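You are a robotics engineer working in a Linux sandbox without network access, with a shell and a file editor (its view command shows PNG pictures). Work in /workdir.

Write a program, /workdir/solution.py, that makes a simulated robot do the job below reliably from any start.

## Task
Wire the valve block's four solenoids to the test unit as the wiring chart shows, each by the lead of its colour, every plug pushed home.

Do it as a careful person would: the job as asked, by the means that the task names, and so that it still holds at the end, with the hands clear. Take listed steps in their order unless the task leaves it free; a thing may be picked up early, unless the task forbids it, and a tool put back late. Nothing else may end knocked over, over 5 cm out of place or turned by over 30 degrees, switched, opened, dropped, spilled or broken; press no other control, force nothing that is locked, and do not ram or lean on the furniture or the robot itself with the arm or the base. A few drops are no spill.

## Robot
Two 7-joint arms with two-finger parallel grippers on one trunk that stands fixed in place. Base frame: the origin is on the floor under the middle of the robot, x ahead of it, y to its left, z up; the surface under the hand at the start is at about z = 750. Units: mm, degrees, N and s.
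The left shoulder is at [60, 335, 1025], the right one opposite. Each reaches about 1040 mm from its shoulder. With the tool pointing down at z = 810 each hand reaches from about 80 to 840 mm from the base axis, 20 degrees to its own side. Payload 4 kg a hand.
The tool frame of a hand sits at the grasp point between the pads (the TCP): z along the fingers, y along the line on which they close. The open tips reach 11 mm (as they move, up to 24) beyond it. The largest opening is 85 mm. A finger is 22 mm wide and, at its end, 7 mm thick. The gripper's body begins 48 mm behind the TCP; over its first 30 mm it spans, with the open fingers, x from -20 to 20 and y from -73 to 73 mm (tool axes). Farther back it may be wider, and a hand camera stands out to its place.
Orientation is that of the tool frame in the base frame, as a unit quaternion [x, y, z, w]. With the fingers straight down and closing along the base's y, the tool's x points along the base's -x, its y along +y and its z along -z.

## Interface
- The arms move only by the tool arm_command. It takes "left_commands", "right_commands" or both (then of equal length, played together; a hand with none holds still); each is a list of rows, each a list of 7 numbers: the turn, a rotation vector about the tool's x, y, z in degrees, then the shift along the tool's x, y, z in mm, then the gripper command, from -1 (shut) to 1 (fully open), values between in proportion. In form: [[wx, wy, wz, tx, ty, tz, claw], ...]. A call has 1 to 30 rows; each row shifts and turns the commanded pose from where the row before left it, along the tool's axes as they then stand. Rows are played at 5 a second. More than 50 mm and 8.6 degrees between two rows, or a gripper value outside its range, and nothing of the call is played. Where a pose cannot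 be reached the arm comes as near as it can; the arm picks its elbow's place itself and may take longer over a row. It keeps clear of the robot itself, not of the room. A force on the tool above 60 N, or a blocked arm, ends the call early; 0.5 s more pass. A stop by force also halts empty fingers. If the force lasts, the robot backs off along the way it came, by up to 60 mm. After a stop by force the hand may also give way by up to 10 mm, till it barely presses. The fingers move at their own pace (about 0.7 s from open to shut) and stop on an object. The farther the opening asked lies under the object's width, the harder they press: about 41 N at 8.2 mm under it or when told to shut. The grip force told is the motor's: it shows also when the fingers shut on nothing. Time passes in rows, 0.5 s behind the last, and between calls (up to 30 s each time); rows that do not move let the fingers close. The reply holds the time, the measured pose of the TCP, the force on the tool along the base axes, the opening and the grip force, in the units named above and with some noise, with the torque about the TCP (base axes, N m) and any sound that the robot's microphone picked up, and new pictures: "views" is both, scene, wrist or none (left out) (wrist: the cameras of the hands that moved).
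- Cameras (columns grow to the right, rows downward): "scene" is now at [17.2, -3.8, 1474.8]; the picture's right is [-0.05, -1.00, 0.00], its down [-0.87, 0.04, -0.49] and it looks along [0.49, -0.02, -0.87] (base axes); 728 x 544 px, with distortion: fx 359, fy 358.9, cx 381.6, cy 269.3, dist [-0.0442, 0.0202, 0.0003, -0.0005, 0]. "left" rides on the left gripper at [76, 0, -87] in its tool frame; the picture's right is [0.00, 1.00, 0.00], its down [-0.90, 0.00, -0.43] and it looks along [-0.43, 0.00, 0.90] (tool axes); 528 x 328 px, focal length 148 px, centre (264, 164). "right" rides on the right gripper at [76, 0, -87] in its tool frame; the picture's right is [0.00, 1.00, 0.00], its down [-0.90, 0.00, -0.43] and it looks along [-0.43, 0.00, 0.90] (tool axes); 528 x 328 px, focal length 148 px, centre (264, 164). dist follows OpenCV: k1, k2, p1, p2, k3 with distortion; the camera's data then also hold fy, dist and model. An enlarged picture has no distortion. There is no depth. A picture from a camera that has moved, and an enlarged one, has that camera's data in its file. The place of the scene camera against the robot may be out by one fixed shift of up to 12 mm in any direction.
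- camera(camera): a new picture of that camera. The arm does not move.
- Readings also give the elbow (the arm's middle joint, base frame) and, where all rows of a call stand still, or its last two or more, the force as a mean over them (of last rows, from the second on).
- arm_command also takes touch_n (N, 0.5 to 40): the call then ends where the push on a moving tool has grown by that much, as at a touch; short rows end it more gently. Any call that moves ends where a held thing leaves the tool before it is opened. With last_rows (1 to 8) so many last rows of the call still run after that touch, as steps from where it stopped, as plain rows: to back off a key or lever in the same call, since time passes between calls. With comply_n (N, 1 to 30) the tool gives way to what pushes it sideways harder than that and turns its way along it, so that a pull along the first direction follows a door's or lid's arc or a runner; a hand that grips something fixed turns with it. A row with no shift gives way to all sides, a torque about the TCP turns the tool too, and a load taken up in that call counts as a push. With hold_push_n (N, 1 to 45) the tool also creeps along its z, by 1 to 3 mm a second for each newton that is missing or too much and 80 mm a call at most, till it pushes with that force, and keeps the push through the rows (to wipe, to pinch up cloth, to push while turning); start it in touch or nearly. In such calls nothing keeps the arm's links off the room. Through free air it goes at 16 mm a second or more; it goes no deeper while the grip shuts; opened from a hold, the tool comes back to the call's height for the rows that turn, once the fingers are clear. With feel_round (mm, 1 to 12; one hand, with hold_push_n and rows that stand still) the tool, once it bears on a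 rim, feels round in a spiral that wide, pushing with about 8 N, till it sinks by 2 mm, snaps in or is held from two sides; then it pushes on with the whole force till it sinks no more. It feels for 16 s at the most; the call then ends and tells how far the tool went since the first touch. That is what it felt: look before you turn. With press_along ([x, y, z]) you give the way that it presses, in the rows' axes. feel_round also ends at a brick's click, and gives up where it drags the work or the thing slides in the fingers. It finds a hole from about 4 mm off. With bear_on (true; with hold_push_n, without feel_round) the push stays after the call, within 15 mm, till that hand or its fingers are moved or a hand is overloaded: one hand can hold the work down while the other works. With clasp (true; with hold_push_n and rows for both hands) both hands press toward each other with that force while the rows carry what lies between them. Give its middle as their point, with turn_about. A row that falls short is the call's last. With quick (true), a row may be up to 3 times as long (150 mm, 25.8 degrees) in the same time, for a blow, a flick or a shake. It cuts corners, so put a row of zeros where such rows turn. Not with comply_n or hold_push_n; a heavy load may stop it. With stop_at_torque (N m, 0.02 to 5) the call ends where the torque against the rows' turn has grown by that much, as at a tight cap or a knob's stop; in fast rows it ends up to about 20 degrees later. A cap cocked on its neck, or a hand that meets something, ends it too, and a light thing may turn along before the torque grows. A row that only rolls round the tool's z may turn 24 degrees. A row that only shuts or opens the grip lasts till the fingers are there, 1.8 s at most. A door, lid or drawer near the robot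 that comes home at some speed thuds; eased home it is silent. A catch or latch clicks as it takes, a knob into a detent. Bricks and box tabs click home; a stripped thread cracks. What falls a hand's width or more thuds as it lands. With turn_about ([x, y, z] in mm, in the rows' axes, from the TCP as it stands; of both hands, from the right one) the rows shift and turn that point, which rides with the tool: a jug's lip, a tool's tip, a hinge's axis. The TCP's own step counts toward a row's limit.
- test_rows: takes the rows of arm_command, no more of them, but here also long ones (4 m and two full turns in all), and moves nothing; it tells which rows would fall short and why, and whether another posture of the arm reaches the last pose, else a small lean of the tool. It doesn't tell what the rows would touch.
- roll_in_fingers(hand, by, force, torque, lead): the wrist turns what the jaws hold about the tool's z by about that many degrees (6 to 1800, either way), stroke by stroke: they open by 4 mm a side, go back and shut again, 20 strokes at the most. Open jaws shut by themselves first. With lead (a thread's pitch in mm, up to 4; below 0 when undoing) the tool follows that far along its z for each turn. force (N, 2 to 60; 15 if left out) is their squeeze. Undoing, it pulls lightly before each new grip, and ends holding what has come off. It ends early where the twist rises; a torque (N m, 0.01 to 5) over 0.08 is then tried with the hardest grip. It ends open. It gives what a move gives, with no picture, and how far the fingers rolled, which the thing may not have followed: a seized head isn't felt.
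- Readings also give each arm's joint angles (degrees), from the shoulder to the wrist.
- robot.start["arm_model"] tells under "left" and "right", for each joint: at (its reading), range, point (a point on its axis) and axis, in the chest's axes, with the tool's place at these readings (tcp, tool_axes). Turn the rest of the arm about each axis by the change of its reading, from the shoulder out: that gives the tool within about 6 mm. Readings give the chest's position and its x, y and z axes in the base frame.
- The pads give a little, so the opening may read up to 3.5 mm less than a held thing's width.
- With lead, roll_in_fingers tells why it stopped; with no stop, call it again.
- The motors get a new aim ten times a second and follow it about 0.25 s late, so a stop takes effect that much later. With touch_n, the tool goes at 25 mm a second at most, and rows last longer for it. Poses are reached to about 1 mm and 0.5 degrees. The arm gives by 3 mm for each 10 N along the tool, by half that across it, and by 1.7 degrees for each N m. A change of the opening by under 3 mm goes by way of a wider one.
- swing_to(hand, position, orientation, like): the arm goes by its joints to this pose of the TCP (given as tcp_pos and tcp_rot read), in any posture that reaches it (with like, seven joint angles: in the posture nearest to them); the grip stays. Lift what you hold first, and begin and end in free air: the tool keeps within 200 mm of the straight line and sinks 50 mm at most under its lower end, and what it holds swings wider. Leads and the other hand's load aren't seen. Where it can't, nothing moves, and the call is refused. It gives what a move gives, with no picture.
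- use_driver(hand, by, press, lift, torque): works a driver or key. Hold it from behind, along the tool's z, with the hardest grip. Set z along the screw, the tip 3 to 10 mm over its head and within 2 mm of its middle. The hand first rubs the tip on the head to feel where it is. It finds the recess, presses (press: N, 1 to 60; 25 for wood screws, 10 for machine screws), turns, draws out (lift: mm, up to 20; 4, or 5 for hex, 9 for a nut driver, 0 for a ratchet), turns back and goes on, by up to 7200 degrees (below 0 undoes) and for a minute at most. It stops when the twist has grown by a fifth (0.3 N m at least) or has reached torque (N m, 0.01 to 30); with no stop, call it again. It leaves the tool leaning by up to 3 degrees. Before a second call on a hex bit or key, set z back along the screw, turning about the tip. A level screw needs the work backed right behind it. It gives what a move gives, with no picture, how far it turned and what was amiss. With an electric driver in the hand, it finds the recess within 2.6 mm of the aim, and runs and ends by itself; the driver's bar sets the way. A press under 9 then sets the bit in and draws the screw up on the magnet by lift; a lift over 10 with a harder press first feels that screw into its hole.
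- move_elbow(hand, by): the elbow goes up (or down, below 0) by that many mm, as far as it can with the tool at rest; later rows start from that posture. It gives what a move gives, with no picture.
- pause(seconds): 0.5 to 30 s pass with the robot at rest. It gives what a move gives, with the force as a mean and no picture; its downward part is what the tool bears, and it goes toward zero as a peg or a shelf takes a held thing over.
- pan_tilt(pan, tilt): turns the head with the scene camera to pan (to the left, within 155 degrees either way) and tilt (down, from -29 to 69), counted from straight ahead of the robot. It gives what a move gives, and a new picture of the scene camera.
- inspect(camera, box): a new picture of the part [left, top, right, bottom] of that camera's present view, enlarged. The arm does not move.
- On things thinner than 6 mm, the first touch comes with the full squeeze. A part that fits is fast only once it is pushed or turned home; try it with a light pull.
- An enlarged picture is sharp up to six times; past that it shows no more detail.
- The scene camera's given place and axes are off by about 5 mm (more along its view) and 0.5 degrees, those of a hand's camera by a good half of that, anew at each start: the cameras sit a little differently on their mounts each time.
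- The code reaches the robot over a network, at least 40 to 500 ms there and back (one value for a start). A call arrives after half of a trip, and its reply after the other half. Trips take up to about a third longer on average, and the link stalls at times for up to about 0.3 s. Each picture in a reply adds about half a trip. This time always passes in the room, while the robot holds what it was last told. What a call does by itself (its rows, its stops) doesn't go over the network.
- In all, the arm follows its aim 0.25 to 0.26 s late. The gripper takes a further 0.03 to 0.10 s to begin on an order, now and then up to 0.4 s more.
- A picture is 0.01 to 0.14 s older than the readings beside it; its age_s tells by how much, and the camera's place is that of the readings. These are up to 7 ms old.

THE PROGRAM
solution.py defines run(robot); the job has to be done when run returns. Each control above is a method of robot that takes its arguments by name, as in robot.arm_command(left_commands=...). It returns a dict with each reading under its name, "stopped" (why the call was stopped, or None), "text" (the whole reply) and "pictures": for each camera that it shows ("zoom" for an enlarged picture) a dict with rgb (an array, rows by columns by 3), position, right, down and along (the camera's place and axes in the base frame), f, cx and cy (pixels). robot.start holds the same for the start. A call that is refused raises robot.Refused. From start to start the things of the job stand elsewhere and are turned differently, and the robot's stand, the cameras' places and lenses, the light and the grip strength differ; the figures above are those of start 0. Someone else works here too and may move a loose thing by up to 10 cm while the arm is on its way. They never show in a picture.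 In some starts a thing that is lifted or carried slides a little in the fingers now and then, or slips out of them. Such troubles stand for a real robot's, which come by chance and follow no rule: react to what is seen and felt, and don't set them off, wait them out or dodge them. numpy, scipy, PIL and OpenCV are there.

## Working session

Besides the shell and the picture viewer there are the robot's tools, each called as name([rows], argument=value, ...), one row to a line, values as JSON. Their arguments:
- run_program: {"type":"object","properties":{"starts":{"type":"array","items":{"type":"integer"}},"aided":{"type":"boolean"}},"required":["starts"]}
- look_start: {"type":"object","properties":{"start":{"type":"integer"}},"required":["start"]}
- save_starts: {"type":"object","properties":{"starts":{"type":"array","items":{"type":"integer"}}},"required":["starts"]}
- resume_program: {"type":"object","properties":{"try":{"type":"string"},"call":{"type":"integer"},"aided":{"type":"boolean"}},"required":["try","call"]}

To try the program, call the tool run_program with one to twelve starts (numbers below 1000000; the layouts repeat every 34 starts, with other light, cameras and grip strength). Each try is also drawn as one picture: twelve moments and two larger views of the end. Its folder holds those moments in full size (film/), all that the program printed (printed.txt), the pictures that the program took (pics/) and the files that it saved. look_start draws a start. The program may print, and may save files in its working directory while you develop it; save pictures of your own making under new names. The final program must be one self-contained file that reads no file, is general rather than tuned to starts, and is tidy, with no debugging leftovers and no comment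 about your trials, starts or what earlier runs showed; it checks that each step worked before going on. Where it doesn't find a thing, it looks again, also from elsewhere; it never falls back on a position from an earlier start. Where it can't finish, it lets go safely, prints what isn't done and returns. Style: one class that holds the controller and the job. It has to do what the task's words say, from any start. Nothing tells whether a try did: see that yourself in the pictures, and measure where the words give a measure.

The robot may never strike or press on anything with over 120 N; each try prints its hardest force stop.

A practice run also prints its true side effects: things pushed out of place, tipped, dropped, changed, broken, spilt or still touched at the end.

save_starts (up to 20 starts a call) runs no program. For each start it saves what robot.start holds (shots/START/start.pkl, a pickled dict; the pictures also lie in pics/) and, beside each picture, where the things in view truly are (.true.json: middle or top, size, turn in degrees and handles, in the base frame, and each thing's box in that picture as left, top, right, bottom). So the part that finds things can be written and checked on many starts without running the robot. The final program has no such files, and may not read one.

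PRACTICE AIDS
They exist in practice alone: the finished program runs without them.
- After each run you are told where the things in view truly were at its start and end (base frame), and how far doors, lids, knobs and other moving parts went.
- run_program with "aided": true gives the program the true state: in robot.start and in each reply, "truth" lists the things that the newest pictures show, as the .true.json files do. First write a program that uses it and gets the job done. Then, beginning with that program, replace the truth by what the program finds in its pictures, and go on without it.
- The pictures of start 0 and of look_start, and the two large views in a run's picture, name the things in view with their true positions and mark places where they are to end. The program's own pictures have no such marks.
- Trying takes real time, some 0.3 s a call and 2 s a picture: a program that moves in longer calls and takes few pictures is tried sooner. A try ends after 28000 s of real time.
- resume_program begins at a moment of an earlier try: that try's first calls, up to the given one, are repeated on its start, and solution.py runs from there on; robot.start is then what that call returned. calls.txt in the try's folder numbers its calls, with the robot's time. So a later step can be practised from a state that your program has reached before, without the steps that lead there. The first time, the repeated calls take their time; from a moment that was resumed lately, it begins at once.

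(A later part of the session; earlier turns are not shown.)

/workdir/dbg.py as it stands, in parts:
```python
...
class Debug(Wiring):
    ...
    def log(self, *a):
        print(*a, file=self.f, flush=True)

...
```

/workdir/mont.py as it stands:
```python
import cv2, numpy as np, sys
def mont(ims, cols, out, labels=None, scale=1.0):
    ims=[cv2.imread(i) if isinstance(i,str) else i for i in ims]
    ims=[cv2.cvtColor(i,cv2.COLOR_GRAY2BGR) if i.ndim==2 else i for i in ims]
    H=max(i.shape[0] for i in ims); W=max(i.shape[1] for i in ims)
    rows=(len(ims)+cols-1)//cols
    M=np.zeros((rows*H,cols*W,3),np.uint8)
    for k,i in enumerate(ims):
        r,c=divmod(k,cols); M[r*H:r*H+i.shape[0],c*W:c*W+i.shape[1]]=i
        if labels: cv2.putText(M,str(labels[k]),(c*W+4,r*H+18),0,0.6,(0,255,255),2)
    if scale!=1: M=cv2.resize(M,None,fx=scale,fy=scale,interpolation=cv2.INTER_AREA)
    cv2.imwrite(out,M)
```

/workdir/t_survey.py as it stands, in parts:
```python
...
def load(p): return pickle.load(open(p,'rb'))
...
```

```bash
cd /workdir && ls runs/012_start51 | head -80 && grep -v '^   #\|pic ' runs/012_start51/log.txt | cut -c1-260 | head -120; cat story.py sheet.py
```

```text
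calls.txt
film
film.png
log.txt
p001_scene.pkl
p002_scene.pkl
p003_left.pkl
p004_right.pkl
p005_left.pkl
p006_right.pkl
p007_left.pkl
p008_right.pkl
p009_left.pkl
p010_right.pkl
p011_left.pkl
p012_right.pkl
p013_scene.pkl
p014_scene_survey.pkl
p015_scene_survey.pkl
p016_right_pick.pkl
p017_scene_survey.pkl
p018_scene_survey.pkl
p019_right_pick.pkl
p020_right_carried.pkl
p021_scene_survey.pkl
p022_scene_survey.pkl
p023_right_pick.pkl
p024_scene_survey.pkl
p025_scene_survey.pkl
p026_left_pick.pkl
p027_left_carried.pkl
p028_scene_survey.pkl
p029_scene_survey.pkl
p030_left_pick.pkl
p031_left_carried.pkl
p032_scene_survey.pkl
p033_scene_survey.pkl
p034_right_pick.pkl
p035_right_carried.pkl
p036_scene_survey.pkl
p037_scene_survey.pkl
p038_left_pick.pkl
p039_left_carried.pkl
p040_scene_survey.pkl
p041_scene_survey.pkl
p042_left_pick.pkl
p043_left_carried.pkl
p044_scene_survey.pkl
p045_scene_survey.pkl
p046_right_pick.pkl
p047_right_carried.pkl
p048_scene_survey.pkl
p049_scene_survey.pkl
p050_right_pick.pkl
p051_scene_survey.pkl
p052_scene_survey.pkl
p053_right_pick.pkl
p054_scene_survey.pkl
p055_scene_survey.pkl
p056_right_pick.pkl
p057_scene_survey.pkl
p058_scene_survey.pkl
p059_right.pkl
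p060_scene_survey.pkl
p061_scene_survey.pkl
p062_right_pick.pkl
p063_scene_survey.pkl
p064_scene_survey.pkl
p065_right_pick.pkl
p066_scene_survey.pkl
p067_scene_survey.pkl
p068_right.pkl
p069_scene_survey.pkl
p070_scene_survey.pkl
p071_right_pick.pkl
p072_scene_survey.pkl
p073_scene_survey.pkl
p074_right_pick.pkl
p075_scene_survey.pkl
p076_scene_survey.pkl
UNITS [([534.26, 38.93, 790.35], 0.01), ([534.87, -260.08, 792.05], -0.01)] {'left': [1.0, 0.96, -1.07, 0.03, 0.39, -0.04], 'right': [-2.38, 2.85, -3.86, -0.0, -0.22, -0.02], 'scene': [1.66, -0.93, 5.11, 0.03, 0.15, 0.05]}
SURVEY #27 plan015 red L510 [279, 132, 90] [266, -363, -92] | yellow L510 [307, 246, 97] [371, -245, -83] | blue L510 [372, 151, 91] [379, -344, -89] | white L515 [425, 178, 74] [434, -325, -85] out []
  opt red 0 [(-0.1, 'plug')]
  opt red 1 [(-2.0, 'lay_')]
  opt yellow 0 [(1.8, 'plug')]
  opt yellow 1 [(5.6, 'plug')]
  opt blue 0 [(0.9, 'plug')]
  opt blue 1 [(1.9, 'plug')]
  opt white 0 [(1.3, 'plug')]
  opt white 1 [(-0.2, 'plug'), (2.0, 'lay_')]
ASIDE
SPOT [ 316. -323.  -76.]
PICK right red 1 [ 266.5 -363.4  -91.7] (-90.0, 14.0, 5.0, 9.3, 36.0)
SURVEY #46 plan018 red L515 [282, 149, 70] [318, -326, -77] | yellow L510 [307, 246, 97] [371, -245, -83] | blue L510 [372, 151, 91] [379, -345, -90] | white L510 [424, 176, 81] [434, -325, -76] out []
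  opt red 0 [(-0.1, 'plug')]
  opt red 1 [(0.6, 'plug'), (3.0, 'draw')]
  opt yellow 0 [(1.8, 'plug')]
  opt yellow 1 [(5.6, 'plug')]
  opt blue 0 [(0.9, 'plug')]
  opt blue 1 [(1.9, 'plug')]
  opt white 0 [(1.3, 'plug')]
  opt white 1 [(-0.2, 'plug'), (2.0, 'lay_')]
PICK right white 1 [ 433.8 -325.1  -76.5] (0.0, 14.0, 2.0, 2.0, 30.0)
INHAND carried [-1.6 -0.  21. ] true-belief(plug axes) [-0.4 -0.1  0.4] tilt 90 yaw -92.0 size [18.0, 16.0, 46.0]
INSERT True off [1.  0.5 0.4]
SURVEY #80 plan022 red L510 [282, 148, 70] [318, -326, -77] | yellow L510 [307, 246, 97] [371, -245, -82] | blue L510 [372, 151, 91] [379, -345, -90] | white L530 [424, 148, 74] - out [-1]
  opt red 0 [(4.9, 'plug')]
  opt red 1 [(0.6, 'plug'), (3.0, 'draw')]
  opt yellow 0 [(1.8, 'plug')]
  opt yellow 1 [(-0.2, 'plug')]
  opt blue 0 [(0.9, 'plug')]
  opt blue 1 [(1.9, 'plug')]
  opt white 0 [(0.5, 'plug'), (2.0, 'lay_')]
PICK right yellow 1 [ 370.8 -245.1  -81.5] (0.0, 14.0, 2.0, 2.0, 30.0)
CARRY FAILED
SPOT [ 351. -245.  -91.]
SURVEY #103 plan025 red L510 [281, 149, 69] [318, -325, -74] | yellow L510 [332, 136, 47] [367, -288, -76] | blue L510 [372, 151, 91] [379, -344, -92] | white L530 [423, 148, 78] - out [-1]
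  opt red 0 [(5.7, 'plug')]
  opt red 1 [(0.6, 'plug'), (3.0, 'draw')]
  opt yellow 0 [(-0.1, 'plug')]
  opt yellow 1 [(1.0, 'plug'), (2.0, 'lay_')]
  opt blue 0 [(1.0, 'lay_')]
  opt blue 1 [(1.9, 'plug')]
  opt white 0 [(0.5, 'plug'), (2.0, 'lay_')]
PICK left yellow 0 [331.9 136.   46.6] (0.0, 14.0, 2.0, 2.0, 30.0)
INHAND carried [-2.1  0.  20.5] true-belief(plug axes) [1.  0.3 0.8] tilt 90 yaw -89.0 size [18.0, 16.0, 46.0]
INSERT True off [0.1 1.6 1.5]
SURVEY #127 plan029 red L510 [281, 148, 69] [318, -325, -74] | yellow L530 - [367, -288, -77] | blue L510 [372, 151, 91] [379, -344, -91] | white L530 [424, 149, 73] - out [-1, -1]
  opt red 0 [(4.9, 'plug')]
  opt red 1 [(0.6, 'plug'), (3.0, 'draw')]
  opt yellow 1 [(0.9, 'plug'), (2.0, 'lay_')]
  opt blue 0 [(0.5, 'plug')]
  opt blue 1 [(1.5, 'plug')]
  opt white 0 [(0.5, 'plug'), (2.0, 'lay_')]
PICK left blue 0 [372.1 151.1  91.4] (0.0, 14.0, 2.0, 2.0, 30.0)
INHAND carried [-2.  -0.  20.8] true-belief(plug axes) [ 0.9 -0.2  0.3] tilt 91 yaw -90.0 size [18.0, 16.0, 46.0]
INSERT True off [-0.1  1.   2.4]
SURVEY #152 plan033 red L510 [281, 148, 69] [318, -325, -74] | yellow L525 - [366, -289, -74] | blue L525 - [381, -345, -92] | white L530 [426, 149, 72] - out [-1, -1, -1]
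  opt red 0 [(4.9, 'plug')]
  opt red 1 [(0.6, 'plug'), (3.0, 'draw')]
  opt yellow 1 [(0.9, 'plug'), (2.0, 'lay_')]
  opt blue 1 [(0.5, 'plug')]
  opt white 0 [(0.5, 'plug'), (2.0, 'lay_')]
PICK right blue 1 [ 380.7 -344.6  -92.1] (0.0, 14.0, 2.0, 2.0, 30.0)
INHAND carried [-1.8 -0.  21.2] true-belief(plug axes) [0.1 0.1 0.5] tilt 93 yaw -90.0 size [18.0, 16.0, 46.0]
INSERT True off [0.8 0.5 0.2]
SURVEY #176 plan037 red L510 [281, 148, 69] [318, -325, -74] | yellow L530 - [365, -292, -68] | blue L545 - - | white L530 [423, 148, 76] - out [-1, -1, -1, -1]
  opt red 0 [(4.9, 'plug')]
  opt red 1 [(0.6, 'plug'), (3.0, 'draw')]
  opt yellow 1 [(0.9, 'plug'), (2.0, 'lay_')]
  opt white 0 [(0.5, 'plug'), (2.0, 'lay_')]
PICK left white 0 [423.5 147.9  76.3] (0.0, 14.0, 2.0, 2.0, 30.0)
INHAND carried [-2.1  0.  21. ] true-belief(plug axes) [1.2 0.1 0.2] tilt 90 yaw -89.0 size [18.0, 16.0, 46.0]
INSERT True off [0.6 1.2 1.7]
SURVEY #201 plan041 red L510 [281, 149, 69] [318, -325, -74] | yellow L525 - [366, -313, -69] | blue L540 - - | white L545 - - out [0, 0, -1, -1, -2]
  opt red 0 [(-0.1, 'plug')]
  opt red 1 [(0.6, 'plug'), (3.0, 'draw')]
  opt yellow 1 [(0.9, 'plug'), (2.0, 'lay_')]
PICK left red 0 [281.4 148.5  68.5] (0.0, 14.0, 2.0, 2.0, 30.0)
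INHAND carried [-2.2 -0.  20.6] true-belief(plug axes) [ 1.4  0.2 -0. ] tilt 90 yaw -89.0 size [18.0, 16.0, 46.0]
INSERT True off [-0.1  1.   1.6]
SURVEY #226 plan045 red L530 - [312, -282, -92] | yellow L525 - [366, -313, -69] | blue L540 - - | white L545 - - out [0, -1, -1, -1, -1, -1]
  opt red 1 [(-0.3, 'plug'), (3.0, 'draw')]
  opt yellow 1 [(0.9, 'plug'), (2.0, 'lay_')]
PICK right red 1 [ 311.6 -282.4  -91.7] (0.0, 14.0, 2.0, 2.0, 30.0)
INHAND carried [-2.1  0.  20. ] true-belief(plug axes) [-0.7 -0.4  0.4] tilt 90 yaw -91.0 size [18.0, 16.0, 46.0]
INSERT True off [1.5 0.3 0.4]
SURVEY #250 plan049 red L540 - - | yellow L530 - [366, -314, -70] | blue L540 - - | white L545 - - out [-1, -1, -1, -1, -1, 1, -2]
  opt yellow 1 [(0.9, 'plug'), (2.0, 'lay_')]
PICK right yellow 1 [ 366.2 -313.6  -69.8] (0.0, 14.0, 2.0, 2.0, 30.0)
CARRY FAILED
SPOT [ 366. -314.  -86.]
SURVEY #273 plan052 red L540 - - | yellow L525 - [367, -317, -87] | blue L540 - - | white L545 - - out [0, -1, -1, -1, 0, -1, -1]
  opt yellow 1 [(2.1, 'plug'), (2.0, 'lay_')]
ASIDE
SPOT [ 367. -317.  -93.]
PICK right yellow 1 [ 366.9 -317.3  -86.6] (0.0, 14.0, 2.0, 2.0, 30.0)
SURVEY #291 plan055 red L540 - - | yellow L525 - [366, -319, -87] | blue L540 - - | white L545 - - out [0, 0, -1, -1, -1, 1, -1]
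  opt yellow 1 [(2.1, 'plug'), (3.2, 'lay_'), (3.0, 'draw')]
PICK right yellow 1 [ 365.9 -319.2  -87.3] (0.0, 14.0, 2.0, 2.0, 30.0)
CARRY FAILED
SPOT [ 366. -319.  -93.]
SURVEY #314 plan058 red L540 - - | yellow L530 - [366, -322, -90] | blue L540 - - | white L545 - - out [0, -1, -1, -1, 0, -1, -1]
  opt yellow 1 [(3.3, 'plug'), (3.2, 'lay_'), (3.0, 'draw')]
PULL yellow 1 ('right', 0, [371.0, -267.0, -104.0], [20.0, 35.0, 0.0])
SURVEY #334 plan061 red L540 - - | yellow L530 - [385, -288, -93] | blue L540 - - | white L545 - - out [-1, 0, -1, -1, -1, 1, 0]
  opt yellow 1 [(3.3, 'plug'), (3.2, 'lay_'), (4.2, 'draw')]
ASIDE
SPOT [ 385. -288.  -90.]
PICK right yellow 1 [ 384.9 -287.7  -92.7] (0.0, 14.0, 2.0, 2.0, 30.0)
SURVEY #350 plan064 red L540 - - | yellow L530 - [387, -290, -93] | blue L540 - - | white L545 - - out [-1, -1, -1, -1, 0, 1, -1]
  opt yellow 1 [(3.3, 'plug'), (4.4, 'lay_'), (4.2, 'draw')]
PICK right yellow 1 [ 386.7 -290.4  -92.7] (0.0, 14.0, 2.0, 2.0, 30.0)
CARRY FAILED
SPOT [ 387. -290.  -89.]
SURVEY #374 plan067 red L540 - - | yellow L530 - [389, -292, -87] | blue L540 - - | white L545 - - out [-1, 0, -1, -1, -1, 0, -1]
  opt yellow 1 [(4.5, 'plug'), (4.4, 'lay_'), (4.2, 'draw')]
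PULL yellow 1 ('right', 0, [388.0, -158.0, -69.0], [0.0, 40.0, 0.0])
SURVEY #395 plan070 red L540 - - | yellow L530 - [420, -248, -69] | blue L540 - - | white L545 - - out [0, -1, -1, -1, 0, 1, -1]
  opt yellow 1 [(4.5, 'plug'), (4.4, 'lay_'), (5.4, 'draw')]
import sys,glob,cv2
from mont import mont
D=sys.argv[1]; fs=sorted(glob.glob(D+'/plan*.png'))
if len(sys.argv)>2: fs=fs[int(sys.argv[2]):int(sys.argv[3])]
mont(fs,4,'v/b.png',[f[-11:-4] for f in fs],0.62)
import sys, glob, pickle, cv2, numpy as np
from mont import mont
def sheet(files,cols=3,scale=1.0,out='v/b.png'):
    ims=[];lab=[]
    for f in files:
        if f.endswith('.pkl'): ims.append(pickle.load(open(f,'rb'))['rgb'][...,::-1].copy())
        else: ims.append(cv2.imread(f))
        lab.append(f.split('/')[-2][-7:]+' '+f.split('/')[-1][:-4])
    H=min(i.shape[0] for i in ims)
    ims=[cv2.resize(i,(int(i.shape[1]*H/i.shape[0]),H),interpolation=cv2.INTER_AREA) for i in ims]
    mont(ims,cols,out,lab,scale)
if __name__=='__main__':
    D=sys.argv[1]; fs=[]
    for n in sys.argv[4:]:
        fs+=sorted(glob.glob(f'{D}/p{int(n):03d}_*.pkl')) if n.isdigit() else sorted(glob.glob(f'{D}/{n}'))
    sheet(fs,int(sys.argv[2]),float(sys.argv[3]))
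```

```bash
cd /workdir && python story.py runs/012_start51 0 12 && awk '/PICK right yellow 1/{n++} n==1||n==2' runs/012_start51/log.txt | grep -A22 'PICK right yellow' | cut -c1-230
```

```text
PICK right yellow 1 [ 370.8 -245.1  -81.5] (0.0, 14.0, 2.0, 2.0, 30.0)
   #81 t148 arm_c r  [382.5, -316.3, 910.0] F[-0.7, 0.3, 0.1] o29.6 j[-140, -19, -128, 119, -19, 50, 121] e1420  
   pic p023_right_pick
   #83 t150 arm_c r  [368.7, -235.6, 889.6] F[-0.5, 0.3, 0.4] o29.6 j[-112, -28, -122, 118, -13, 48, 92] e1394  
   #84 t154 arm_c r touch5 [370.3, -237.3, 801.2] F[-1.2, -0.8, 0.1] o29.6 j[-122, -38, -134, 124, -24, 33, 99] e1356  
   #85 t155 arm_c r touch5 [369.5, -236.1, 803.4] F[0.4, -0.1, -0.8] o29.6 j[-122, -38, -134, 124, -23, 33, 98] e1356  
   #86 t157 arm_c r touch4 [367.0, -235.9, 780.6] F[-1.1, -0.6, -0.5] o29.6 j[-124, -40, -137, 125, -26, 29, 100] e1345  
   #87 t158 arm_c r touch4 [369.4, -235.8, 781.7] F[-0.4, 0.3, -0.4] o29.6 j[-123, -40, -137, 124, -26, 30, 99] e1340  
   #88 t159 arm_c r touch4 [368.9, -236.2, 781.2] F[1.2, 0.1, -0.3] o29.6 j[-124, -40, -137, 125, -26, 30, 100] e1343  
   #89 t160 arm_c r  [369.2, -235.8, 781.5] F[0.8, -0.2, -0.1] o17.8 j[-124, -40, -137, 125, -26, 30, 100] e1343  
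   #90 t163 arm_c r touch6 [368.4, -236.5, 835.6] F[0.3, 0.0, 0.6] o17.8 j[-118, -34, -129, 122, -19, 39, 96] e1371  
   #91 t169 arm_c r touch6 [464.3, -321.2, 841.6] F[0.3, 0.0, 0.5] o17.8 j[-174, -24, -172, 125, -3, 18, 176] e1410  
   #92 t170 arm_c r touch6 [465.6, -321.2, 841.5] F[0.0, 0.2, -0.1] o17.8 j[-176, -24, -173, 125, -2, 18, 176] e1411  
   #93 t171 arm_c r touch6 [466.6, -320.7, 841.1] F[0.1, -0.4, 0.5] o17.8 j[-175, -24, -173, 125, -2, 18, 176] e1409  
   #94 t172 arm_c r touch6 [466.3, -322.0, 841.1] F[1.0, 0.7, -0.4] o17.8 j[-174, -24, -173, 125, -1, 18, 176] e1409  
CARRY FAILED
   #95 t174 arm_c r touch5 [452.2, -321.6, 841.4] F[-1.0, -0.1, 0.4] o17.8 j[-174, -23, -172, 127, -1, 16, 176] e1414  
SPOT [ 351. -245.  -91.]
   #96 t175 arm_c r touch5 [451.9, -321.9, 837.0] F[-0.1, -0.1, -0.8] o17.8 j[-174, -23, -173, 128, -1, 15, 176] e1411  
   #97 t181 arm_c r touch5 [351.5, -238.2, 834.4] F[0.3, -0.3, 0.5] o17.8 j[-117, -33, -129, 124, -19, 40, 88] e1375  
   #98 t184 arm_c r touch3 [350.1, -237.9, 784.5] F[-0.1, -0.9, -1.0] o17.8 j[-123, -39, -136, 126, -26, 31, 92] e1349  
   #99 t185 arm_c r  [350.1, -237.7, 784.6] F[0.6, -0.8, 0.0] o27.0 j[-123, -39, -136, 126, -26, 31, 92] e1349  
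   #100 t187 arm_c r  [351.0, -213.3, 901.9] F[-0.5, 0.2, 0.6] o27.0 j[-108, -27, -122, 116, -11, 53, 79] e1399  
--
PICK right yellow 1 [ 366.2 -313.6  -69.8] (0.0, 14.0, 2.0, 2.0, 30.0)
   #251 t483 arm_c r  [390.1, -383.6, 908.6] F[-0.5, 0.1, 0.0] o29.9 j[-154, -20, -130, 117, -20, 51, 144] e1417  
   pic p050_right_pick
   #253 t485 arm_c r  [364.9, -305.6, 884.4] F[0.7, -0.7, 0.1] o29.9 j[-120, -23, -122, 127, -9, 37, 112] e1414  
   #254 t486 arm_c r  [362.1, -305.7, 887.9] F[0.0, -0.4, 0.3] o29.9 j[-119, -22, -121, 127, -8, 38, 111] e1414  
   #255 t490 arm_c r touch5 [362.8, -302.9, 800.0] F[-0.4, -0.3, 0.2] o29.9 j[-134, -33, -138, 133, -22, 21, 121] e1374  
   #256 t492 arm_c r touch5 [362.7, -304.8, 799.2] F[0.1, -0.3, 0.6] o29.9 j[-134, -33, -138, 133, -23, 20, 121] e1374  
   #257 t493 arm_c r touch4 [362.0, -305.2, 775.6] F[0.0, 0.4, 2.0] o29.9 j[-139, -36, -144, 134, -26, 14, 123] e1365  
   #258 t494 arm_c r touch4 [362.7, -305.4, 777.1] F[-0.6, 0.0, -0.1] o29.7 j[-139, -36, -144, 134, -25, 16, 123] e1365  
   #259 t496 arm_c r  [362.6, -305.5, 777.2] F[0.2, -0.7, -0.9] o18.1 j[-139, -36, -144, 134, -25, 16, 123] e1365  
   #260 t499 arm_c r touch6 [362.7, -307.0, 834.1] F[-0.8, -0.3, -0.5] o18.1 j[-128, -29, -130, 131, -17, 28, 118] e1393  
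   #261 t504 arm_c r touch6 [460.6, -326.8, 836.7] F[0.6, 0.7, -0.5] o18.1 j[-176, -24, -173, 126, -3, 16, 176] e1410  
   #262 t504 arm_c r touch6 [463.5, -325.7, 836.6] F[-0.3, 0.1, 0.5] o18.1 j[-174, -24, -172, 126, -2, 16, 176] e1408  
   #263 t505 arm_c r touch6 [465.4, -326.1, 837.7] F[0.2, 0.3, -0.1] o18.1 j[-175, -24, -172, 126, -1, 16, 176] e1409  
   #264 t506 arm_c r touch6 [466.5, -325.1, 837.3] F[-0.1, 0.0, -0.9] o18.1 j[-175, -24, -172, 125, 0, 16, 176] e1408  
CARRY FAILED
   #265 t508 arm_c r touch5 [451.9, -324.9, 837.3] F[0.3, 0.0, 0.0] o18.1 j[-174, -23, -172, 128, 0, 15, 176] e1412  
SPOT [ 366. -314.  -86.]
   #266 t509 arm_c r touch5 [451.3, -325.4, 831.1] F[0.8, 0.2, -0.7] o18.1 j[-175, -24, -172, 128, 0, 14, 176] e1410  
   #267 t514 arm_c r touch5 [367.1, -308.7, 832.5] F[-0.5, 0.2, 1.1] o18.1 j[-130, -31, -131, 127, -17, 33, 104] e1383  
   #268 t517 arm_c r touch3 [365.3, -309.1, 777.0] F[-0.5, -0.5, 0.6] o18.1 j[-138, -38, -141, 130, -25, 22, 109] e1356 the force on the tool changed by as much as was asked 
   #269 t518 arm_c r  [365.3, -309.1, 777.0] F[-0.1, 0.6, 0.4] o26.8 j[-138, -38, -141, 130, -25, 22, 109] e1356  
   #270 t520 arm_c r  [365.2, -281.1, 895.7] F[0.1, 0.3, -0.6] o26.8 j[-117, -25, -121, 121, -10, 47, 95] e1404  
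```

View /workdir/v/b.png

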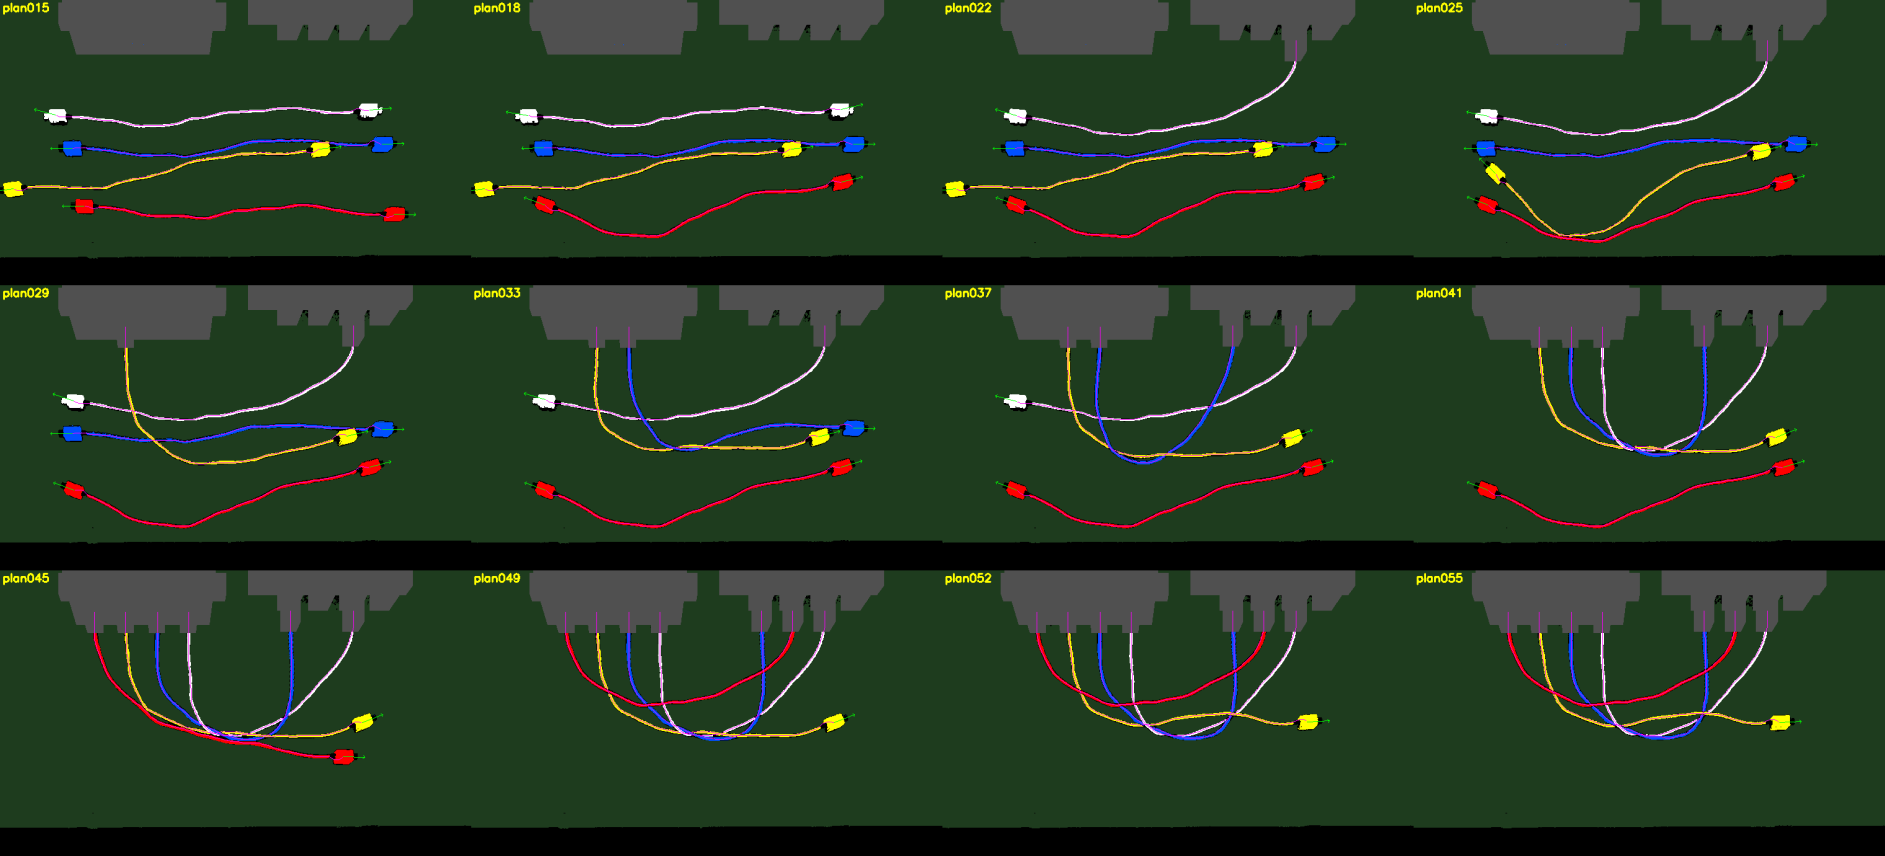

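```bash
cd /workdir && grep ' r .* j\[' runs/012_start51/log.txt | head -50 | sed 's/ F\[[^]]*\]//' | cut -c1-150; python - <<'E'
import re,glob,numpy as np
for f in sorted(glob.glob('runs/01[12]*/log.txt')):
    J={'l':[],'r':[]}
    for l in open(f):
        m=re.search(r' (arm_c|swing) ([lr]) .* j\[([^]]*)\] e(\d+)',l)
        if m: J[m[2]].append([*map(int,m[3].split(',')),int(m[4])])
    print(f[5:-8], *[f"{h} {np.min(v,0).tolist()} {np.max(v,0).tolist()}" for h,v in J.items()])
E
python - <<'E'
import pickle
s=pickle.load(open('/workdir/shots/0/start.pkl','rb'))
print(s['arm_model']['right'])
E
```

```text
   #2 t7 swing r  [400.2, -500.0, 1080.0] o85.3 j[-28, 10, -2, 90, 0, 81, 136] e1441  
   #23 t37 arm_c r  [469.7, -257.6, 897.0] o85.3 j[20, 14, 5, 133, 42, 8, 125] e1433  
   #24 t40 arm_c r  [399.5, -499.5, 1077.4] o85.3 j[-23, 9, 5, 90, -1, 80, 138] e1438  
   #28 t50 arm_c r  [190.7, -362.2, 909.7] o36.0 j[-101, -32, -50, 145, -28, 60, 69] e1381  
   #30 t52 arm_c r  [275.9, -362.6, 896.5] o36.0 j[-130, -44, -86, 126, -35, 73, 63] e1322  
   #31 t56 arm_c r touch5 [276.9, -361.9, 802.6] o36.0 j[-141, -53, -102, 132, -51, 62, 72] e1276  
   #32 t58 arm_c r touch5 [277.0, -361.0, 807.7] o36.0 j[-140, -52, -101, 133, -50, 62, 71] e1280  
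   #33 t59 arm_c r touch5 [277.0, -361.8, 806.8] o36.0 j[-140, -52, -102, 132, -50, 62, 72] e1278  
   #34 t60 arm_c r touch4 [276.6, -362.6, 783.5] o36.0 j[-142, -55, -105, 133, -55, 59, 74] e1261  
   #35 t62 arm_c r touch4 [277.1, -361.2, 785.0] o36.0 j[-142, -54, -105, 133, -55, 59, 74] e1264  
   #36 t63 arm_c r touch4 [275.8, -361.3, 784.8] o36.0 j[-142, -54, -105, 134, -55, 59, 74] e1264  
   #37 t64 arm_c r touch4 [277.9, -361.1, 784.9] o36.0 j[-142, -55, -105, 133, -54, 60, 74] e1262  
   #38 t65 arm_c r  [277.9, -361.2, 785.0] o25.9 j[-142, -55, -105, 133, -54, 60, 74] e1262  
   #39 t67 arm_c r touch5 [278.5, -360.9, 811.2] o25.9 j[-140, -52, -101, 132, -49, 63, 70] e1281  
   #40 t70 arm_c r touch5 [328.7, -320.7, 809.6] o25.9 j[-131, -53, -105, 123, -48, 64, 69] e1269  
   #41 t72 arm_c r touch3 [329.0, -320.0, 786.7] o25.9 j[-133, -56, -108, 124, -52, 62, 71] e1257  
   #42 t73 arm_c r  [329.0, -319.9, 786.8] o35.5 j[-133, -56, -108, 124, -52, 62, 71] e1255  
   #43 t75 arm_c r  [354.7, -312.8, 897.2] o35.5 j[-126, -47, -96, 113, -38, 77, 60] e1303  
   #44 t78 arm_c r  [400.7, -500.9, 1079.7] o35.5 j[-162, -18, -116, 88, -16, 84, 158] e1425  
   #47 t83 arm_c r  [450.8, -397.6, 905.4] o29.7 j[-154, -32, -123, 107, -30, 59, 147] e1382  
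   #49 t85 arm_c r  [429.2, -314.7, 888.1] o29.7 j[-124, -38, -111, 112, -27, 53, 114] e1349  
   #50 t90 arm_c r touch5 [431.2, -312.5, 801.3] o29.7 j[-131, -46, -122, 116, -38, 41, 120] e1312  
   #51 t91 arm_c r touch5 [430.2, -312.5, 798.5] o29.7 j[-131, -47, -123, 117, -38, 41, 120] e1309  
   #52 t92 arm_c r touch4 [429.2, -314.8, 777.2] o29.7 j[-134, -48, -126, 118, -42, 36, 123] e1302  
   #53 t94 arm_c r touch4 [431.0, -311.8, 776.9] o29.7 j[-133, -48, -126, 118, -41, 37, 122] e1297  
   #54 t94 arm_c r touch4 [428.6, -312.5, 776.1] o29.7 j[-133, -49, -126, 118, -41, 38, 121] e1301  
   #55 t96 arm_c r touch4 [430.8, -313.2, 777.5] o29.7 j[-133, -48, -126, 118, -41, 37, 122] e1298  
   #56 t97 arm_c r  [430.9, -313.2, 777.7] o17.9 j[-133, -48, -126, 118, -41, 37, 122] e1298  
   #57 t100 arm_c r touch6 [429.0, -312.2, 832.8] o17.9 j[-128, -43, -118, 116, -34, 45, 118] e1329  
   #58 t104 arm_c r touch6 [474.8, -285.5, 836.6] o17.9 j[-171, -25, -174, 123, -2, 18, 176] e1405  
   #60 t106 arm_c r touch6 [490.0, -279.8, 810.4] o17.9 j[-171, -30, -175, 122, -1, 14, 176] e1388  
   #61 t107 arm_c r touch6 [490.0, -279.7, 810.5] o17.9 j[-171, -30, -175, 122, -1, 14, 176] e1388  
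   #62 t108 arm_c r touch6 [489.8, -283.2, 811.8] o17.9 j[-172, -30, -175, 122, -1, 15, 176] e1391  
   #63 t109 arm_c r  [489.7, -283.1, 811.7] o17.9 j[-172, -30, -175, 122, -1, 15, 176] e1391  
   #64 t110 arm_c r  [499.7, -282.0, 812.6] o17.9 j[-172, -31, -175, 120, -1, 15, 176] e1387  
   #65 t111 arm_c r  [499.7, -282.0, 812.7] o17.9 j[-172, -31, -175, 120, -1, 15, 176] e1387  
   #66 t112 arm_c r  [500.7, -282.2, 811.0] o17.9 j[-172, -31, -175, 120, -1, 15, 176] e1385  
   #67 t125 arm_c r hold_20 feel_4 [500.7, -282.2, 811.0] o17.9 j[-172, -31, -175, 120, -1, 15, 176] e1385  
   #68 t127 arm_c r  [484.0, -281.3, 810.8] o17.9 j[-171, -30, -175, 123, -1, 13, 176] e1390  
   #69 t128 arm_c r touch6 [484.1, -281.3, 810.9] o17.9 j[-171, -30, -175, 123, -1, 13, 176] e1390  
   #70 t129 arm_c r touch6 [489.7, -282.5, 812.0] o17.9 j[-171, -30, -175, 122, -1, 14, 176] e1389  
   #71 t130 arm_c r  [489.6, -282.5, 812.0] o17.9 j[-171, -30, -175, 122, -1, 14, 176] e1389  
   #72 t131 arm_c r  [494.9, -282.5, 812.9] o17.9 j[-172, -30, -175, 121, -1, 15, 176] e1388  
   #73 t132 arm_c r  [500.2, -282.1, 811.9] o17.9 j[-172, -31, -175, 120, -1, 16, 176] e1386  
   #74 t134 arm_c r  [500.3, -282.1, 812.1] o17.9 j[-172, -31, -175, 120, -1, 16, 176] e1386  
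   #75 t137 arm_c r hold_20 feel_6 [516.1, -283.0, 812.7] o17.9 j[-172, -32, -175, 114, 0, 22, 176] e1379 it sank and bears again, or is held from two
   #76 t138 arm_c r  [516.2, -283.0, 812.8] o26.8 j[-172, -32, -175, 114, 0, 22, 176] e1379  
   #77 t139 arm_c r  [498.5, -279.9, 897.7] o26.8 j[-170, -21, -173, 112, 0, 35, 176] e1416  
   #78 t142 arm_c r  [401.1, -503.7, 1078.2] o26.8 j[-168, -16, -123, 88, -14, 83, 155] e1428  
   #81 t148 arm_c r  [382.5, -316.3, 910.0] o29.6 j[-140, -19, -128, 119, -19, 50, 121] e1420  
011_start0 l [-72, 5, -63, 70, -16, 19, -8, 1280] [43, 52, 22, 133, 68, 83, 139, 1446] r [-68, 1, -55, 75, -20, -8, 2, 1239] [65, 59, 46, 136, 64, 82, 162, 1449]
011_start12 l [-73, -1, -64, 81, -5, 8, -3, 1323] [44, 45, 29, 141, 70, 83, 169, 1445] r [-63, -1, -50, 71, -23, 18, 3, 1298] [68, 50, 55, 137, 60, 82, 160, 1444]
011_start13 l [-43, 8, -42, 65, -21, 4, 27, 1308] [77, 48, 58, 129, 60, 82, 173, 1442] r [-62, 2, -52, 80, -22, 12, 7, 1335] [53, 42, 43, 135, 62, 82, 160, 1445]
011_start14 l [-55, 10, -44, 71, -6, 22, 22, 1285] [53, 52, 27, 125, 54, 81, 145, 1441] r [-59, 9, -47, 75, -6, 14, 17, 1294] [47, 50, 20, 127, 57, 81, 155, 1443]
011_start6 l [-58, 6, -47, 72, -8, 0, 10, 1328] [64, 44, 45, 136, 65, 82, 175, 1444] r [-55, 2, -46, 73, -28, 14, 23, 1313] [65, 46, 57, 135, 56, 82, 166, 1445]
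011_start9 l [-66, 9, -53, 88, 0, 12, 10, 1313] [27, 47, 2, 128, 61, 82, 142, 1441] r [-56, 9, -45, 37, -15, 23, 31, 1179] [62, 69, 31, 122, 54, 88, 160, 1440]
012_start36 l [-59, 10, -47, 63, 0, 36, 22, 1236] [41, 60, 1, 115, 56, 83, 137, 1440] r [-67, 10, -56, 86, 0, 10, 8, 1297] [14, 50, 3, 125, 61, 82, 151, 1440]
012_start38 l [-51, 9, -41, 62, -8, 16, 14, 1265] [57, 56, 26, 126, 55, 82, 145, 1443] r [-90, 10, -120, 16, 0, 10, -20, 1018] [43, 92, 2, 138, 94, 106, 176, 1443]
012_start39 l [-78, 6, -79, 80, 0, 30, -20, 1278] [45, 54, 1, 134, 74, 87, 137, 1446] r [-78, -7, -76, 88, -6, 9, -22, 1302] [34, 49, 12, 140, 94, 85, 154, 1442]
012_start41 l [-55, 7, -46, 74, -24, 19, 4, 1309] [74, 47, 58, 130, 57, 82, 151, 1445] r [-56, 9, -46, 88, 0, 12, 37, 1334] [29, 42, 6, 135, 55, 81, 138, 1442]
012_start42 l [-71, -2, -59, 89, -3, 18, -6, 1314] [46, 47, 19, 138, 66, 82, 140, 1444] r [-77, -4, -73, 88, -4, 12, -16, 1287] [37, 52, 8, 140, 89, 85, 146, 1444]
012_start44 l [-60, 9, -47, 69, -4, 10, -21, 1271] [48, 55, 16, 124, 56, 82, 138, 1442] r [-57, 9, -47, 74, -4, 4, 8, 1296] [41, 50, 12, 138, 55, 82, 160, 1441]
012_start45 l [-60, 9, -46, 70, 0, 24, 21, 1249] [33, 58, 0, 117, 93, 86, 140, 1440] r [-60, 9, -48, 57, -10, 20, 32, 1280] [42, 53, 27, 126, 56, 82, 156, 1441]
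012_start49 l [-61, 9, -48, 56, -8, 24, 6, 1284] [52, 52, 34, 119, 57, 82, 154, 1442] r [-69, 10, -59, 74, 0, 11, 23, 1309] [18, 48, 0, 124, 64, 83, 159, 1443]
012_start50 l [-65, 6, -51, 69, -4, 31, 9, 1285] [58, 52, 27, 130, 61, 82, 142, 1444] r [-68, 6, -58, 58, -17, 8, 14, 1241] [26, 58, 24, 134, 66, 85, 152, 1445]
012_start51 l [-52, 10, -46, 17, -7, 22, -124, 1170] [80, 70, 7, 130, 60, 98, 159, 1441] r [-176, -58, -175, 76, -57, 8, 60, 1242] [20, 14, 5, 145, 42, 87, 176, 1442]
012_start52 l [-30, 9, -32, 80, -19, 17, 39, 1310] [68, 47, 54, 134, 52, 82, 150, 1442] r [-70, 2, -61, 88, 0, 14, 3, 1329] [41, 44, 4, 135, 68, 83, 136, 1444]
012_start53 l [-68, 4, -55, 88, -2, 19, 6, 1304] [43, 49, 15, 132, 63, 82, 139, 1444] r [-49, 6, -40, 78, -26, 1, 7, 1320] [59, 46, 50, 137, 52, 81, 160, 1445]
{'at': [-16.73, 17.76, -54.06, 82.75, 14.32, 86.7, 143.18], 'range': [[-175.0, 175.0], [-126.0, 126.0], [-175.0, 175.0], [2.0, 145.0], [-175.0, 175.0], [-117.0, 117.0], [-175.0, 175.0]], 'point': [[60.0, -330.0, -128.4], [58.5, -335.1, 0.0], [118.1, -359.7, 200.4], [175.9, -373.2, 402.3], [338.8, -243.4, 391.9], [423.3, -179.9, 385.9], [423.3, -179.7, 218.4]], 'axis': [[0.0, 0.0, 1.0], [0.2879, 0.9577, 0.0], [-0.2921, 0.0878, -0.9524], [-0.5695, 0.784, 0.2469], [-0.7991, -0.5985, 0.0573], [-0.5995, 0.8004, 0.0001], [-0.0001, -0.0002, 1.0]], 'slides': [False, False, False, False, False, False, False], 'tcp': [423.3, -179.7, 76.4], 'tool_axes': [[-1.0, -0.0002, -0.0001], [-0.0002, 1.0, 0.0002], [0.0001, 0.0002, -1.0]]}
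```

```bash
cd /workdir && grep -v '  opt' runs/012_start38/log.txt | awk '/^SURVEY/{n++} n>=1' | sed 's/ F\[[^]]*\]//' | cut -c1-200 | grep -n 'e10[0-9][0-9]\|e11[0-9][0-9]\|ASIDE\|PICK\|left the\|SPOT\|SURVEY' | head -50; python story.py runs/012_start38 0 8
```

```text
1:SURVEY #27 plan015 red L510 [358, 18, 88] [336, -478, -93] | yellow L505 [484, 208, 102] [557, -281, -79] | blue L515 [410, 94, 93] [429, -401, -87] | white L205 [704, 141, 103] [537, 130, 71] out []
2:ASIDE
3:SPOT [ 397. -271. -127.]
4:PICK right yellow 1 [ 557.1 -280.9  -78.9] (90.0, 14.0, 5.0, 9.3, 36.0)
14:   #37 t73 arm_c r touch5 [485.3, -275.8, 810.0] o0.0 j[2, 31, -11, 122, 38, 17, 125] e1386 the held thing left the tool 
20:SURVEY #42 plan018 red L510 [358, 18, 88] [336, -478, -93] | yellow L510 [484, 208, 100] [507, -283, -97] | blue L510 [410, 94, 96] [430, -402, -88] | white L210 [703, 141, 103] [537, 130, 70] out []
21:ASIDE
22:SPOT [ 447.  -20. -149.]
23:PICK right white 1 [537.  130.1  70. ] (-90.0, 14.0, 5.0, 9.3, 36.0)
24:   #43 t85 arm_c r  [611.9, 102.6, 905.0] o35.9 j[35, 69, -25, 16, 23, 96, 118] e1181  
36:   #55 t107 arm_c r touch5 [470.0, 10.9, 812.9] o26.0 j[-3, 90, -104, 95, 89, 90, 176] e1034  
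37:   #56 t109 arm_c r touch3 [469.4, 8.8, 786.0] o26.0 j[-4, 92, -102, 96, 92, 88, 176] e1018 the force on the tool changed by as much as was asked 
38:   #57 t110 arm_c r  [469.4, 8.9, 786.0] o36.0 j[-4, 92, -102, 96, 92, 88, 176] e1018  
39:   #58 t112 arm_c r  [467.8, -19.7, 895.8] o36.0 j[-2, 89, -120, 94, 88, 106, 175] e1036  
43:SURVEY #61 plan021 red L510 [357, 18, 88] [336, -478, -94] | yellow L510 [484, 208, 101] [505, -284, -99] | blue L510 [409, 94, 94] [430, -401, -88] | white L525 [478, 129, 109] - out []
67:SURVEY #83 plan024 red L515 [358, 18, 88] [336, -478, -94] | yellow L515 [485, 161, 87] [346, -314, -116] | blue L515 [409, 94, 95] [428, -402, -76] | white L515 [450, 56, 77] [433, -322, -9] out []
68:PICK right white 1 [ 433.2 -322.4   -8.5] (0.0, 14.0, 2.0, 2.0, 30.0)
72:   #87 t170 arm_c r touch5 [425.0, -321.3, 804.3] o30.0 j[-45, 68, -87, 132, 89, 74, 83] e1188  
73:   #88 t171 arm_c r touch5 [424.0, -318.4, 802.2] o30.0 j[-44, 68, -87, 133, 90, 74, 82] e1189  
74:   #89 t172 arm_c r touch5 [423.5, -318.6, 803.0] o30.0 j[-44, 68, -87, 133, 90, 74, 81] e1191  
75:   #90 t173 arm_c r touch5 [423.5, -319.6, 803.1] o30.0 j[-45, 68, -87, 133, 89, 74, 82] e1188  
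76:   #91 t175 arm_c r touch4 [423.1, -319.9, 780.9] o30.0 j[-44, 71, -84, 134, 94, 74, 80] e1169  
77:   #92 t176 arm_c r  [423.7, -320.0, 781.1] o18.2 j[-44, 71, -84, 134, 94, 74, 80] e1169  
79:   #94 t184 arm_c r touch6 [524.5, -331.2, 842.1] o18.2 j[-46, 69, -90, 113, 84, 76, 111] e1179  
82:   #96 t186 arm_c r touch6 [541.1, -335.0, 815.3] o18.2 j[-44, 72, -87, 111, 88, 76, 112] e1162  
83:   #97 t187 arm_c r  [551.7, -332.5, 816.2] o18.2 j[-44, 72, -87, 109, 87, 75, 113] e1158  
84:   #98 t188 arm_c r  [550.9, -334.6, 816.2] o18.2 j[-44, 72, -87, 109, 87, 75, 113] e1159  
85:   #99 t189 arm_c r  [550.8, -332.0, 815.9] o18.2 j[-43, 72, -86, 109, 87, 75, 113] e1160  
86:   #100 t190 arm_c r  [551.0, -334.8, 815.7] o18.2 j[-44, 72, -86, 109, 87, 75, 113] e1160  
87:   #101 t194 arm_c r hold_20 feel_4 [567.6, -334.1, 816.3] o18.2 j[-42, 73, -86, 103, 83, 77, 119] e1158 it sank and bears again, or is held from two sides ['the right tool went since the first touch:
89:   #102 t195 arm_c r  [567.6, -334.2, 816.4] o27.3 j[-42, 72, -86, 103, 83, 77, 119] e1158  
94:SURVEY #106 plan028 red L510 [357, 18, 87] [336, -478, -94] | yellow L515 [485, 161, 87] [343, -303, -129] | blue L520 [410, 94, 93] [428, -402, -76] | white L535 [446, 53, 72] - out [-2]
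95:PICK right yellow 1 [ 342.9 -303.3 -129.5] (0.0, 14.0, 2.0, 2.0, 30.0)
124:SURVEY #132 plan032 red L510 [358, 18, 87] [336, -478, -93] | yellow L535 [462, 41, 97] - | blue L515 [409, 94, 93] [427, -402, -73] | white L540 [446, 54, 71] - out [-2, -2]
125:PICK right blue 1 [ 427.4 -402.   -72.7] (0.0, 14.0, 2.0, 2.0, 30.0)
150:SURVEY #154 plan036 red L510 [358, 18, 89] [336, -478, -93] | yellow L535 [462, 38, 89] - | blue L535 [411, 101, 97] - | white L535 [444, 51, 81] - out [-2, -2, -1]
151:PICK right red 1 [ 335.8 -478.3  -92.7] (0.0, 14.0, 2.0, 2.0, 30.0)
180:SURVEY #180 plan040 red L535 [364, 63, 72] - | yellow L535 [462, 38, 88] - | blue L530 [411, 100, 96] - | white L535 [444, 51, 80] - out [-2, -2, -1, -2]
181:ASIDE
182:SPOT [374.  -9.  98.]
183:PICK left white 0 [444.2  51.1  80.2] (-90.0, 14.0, 5.0, 9.3, 36.0)
202:SURVEY #198 plan043 red L535 [353, 40, 78] - | yellow L535 [462, 38, 86] - | blue L535 [411, 100, 97] - | white L535 [376, 35, 82] - out [-2, -2, -1, -2]
203:PICK left yellow 0 [462.4  38.3  86.2] (0.0, 14.0, 2.0, 2.0, 30.0)
229:SURVEY #221 plan047 red L535 [353, 40, 78] - | yellow L535 - - | blue L535 [413, 101, 94] - | white L535 [376, 36, 64] - out [-1, -2, -2, -2, -2]
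230:PICK left blue 0 [412.7 101.2  93.5] (0.0, 14.0, 2.0, 2.0, 30.0)
257:SURVEY #245 plan051 red L535 [353, 40, 78] - | yellow L540 - - | blue L555 - - | white L535 [376, 36, 64] - out [-1, -2, -2, -1, -2, -2]
258:ASIDE
259:SPOT [313.  10.  93.]
260:PICK left red 0 [352.9  40.   78. ] (-90.0, 14.0, 5.0, 9.3, 36.0)
278:SURVEY #262 plan054 red L535 [312, 9, 90] - | yellow L535 - - | blue L555 - - | white L535 [373, 35, 89] - out [-1, -2, -2, -1, -2, -1]
```

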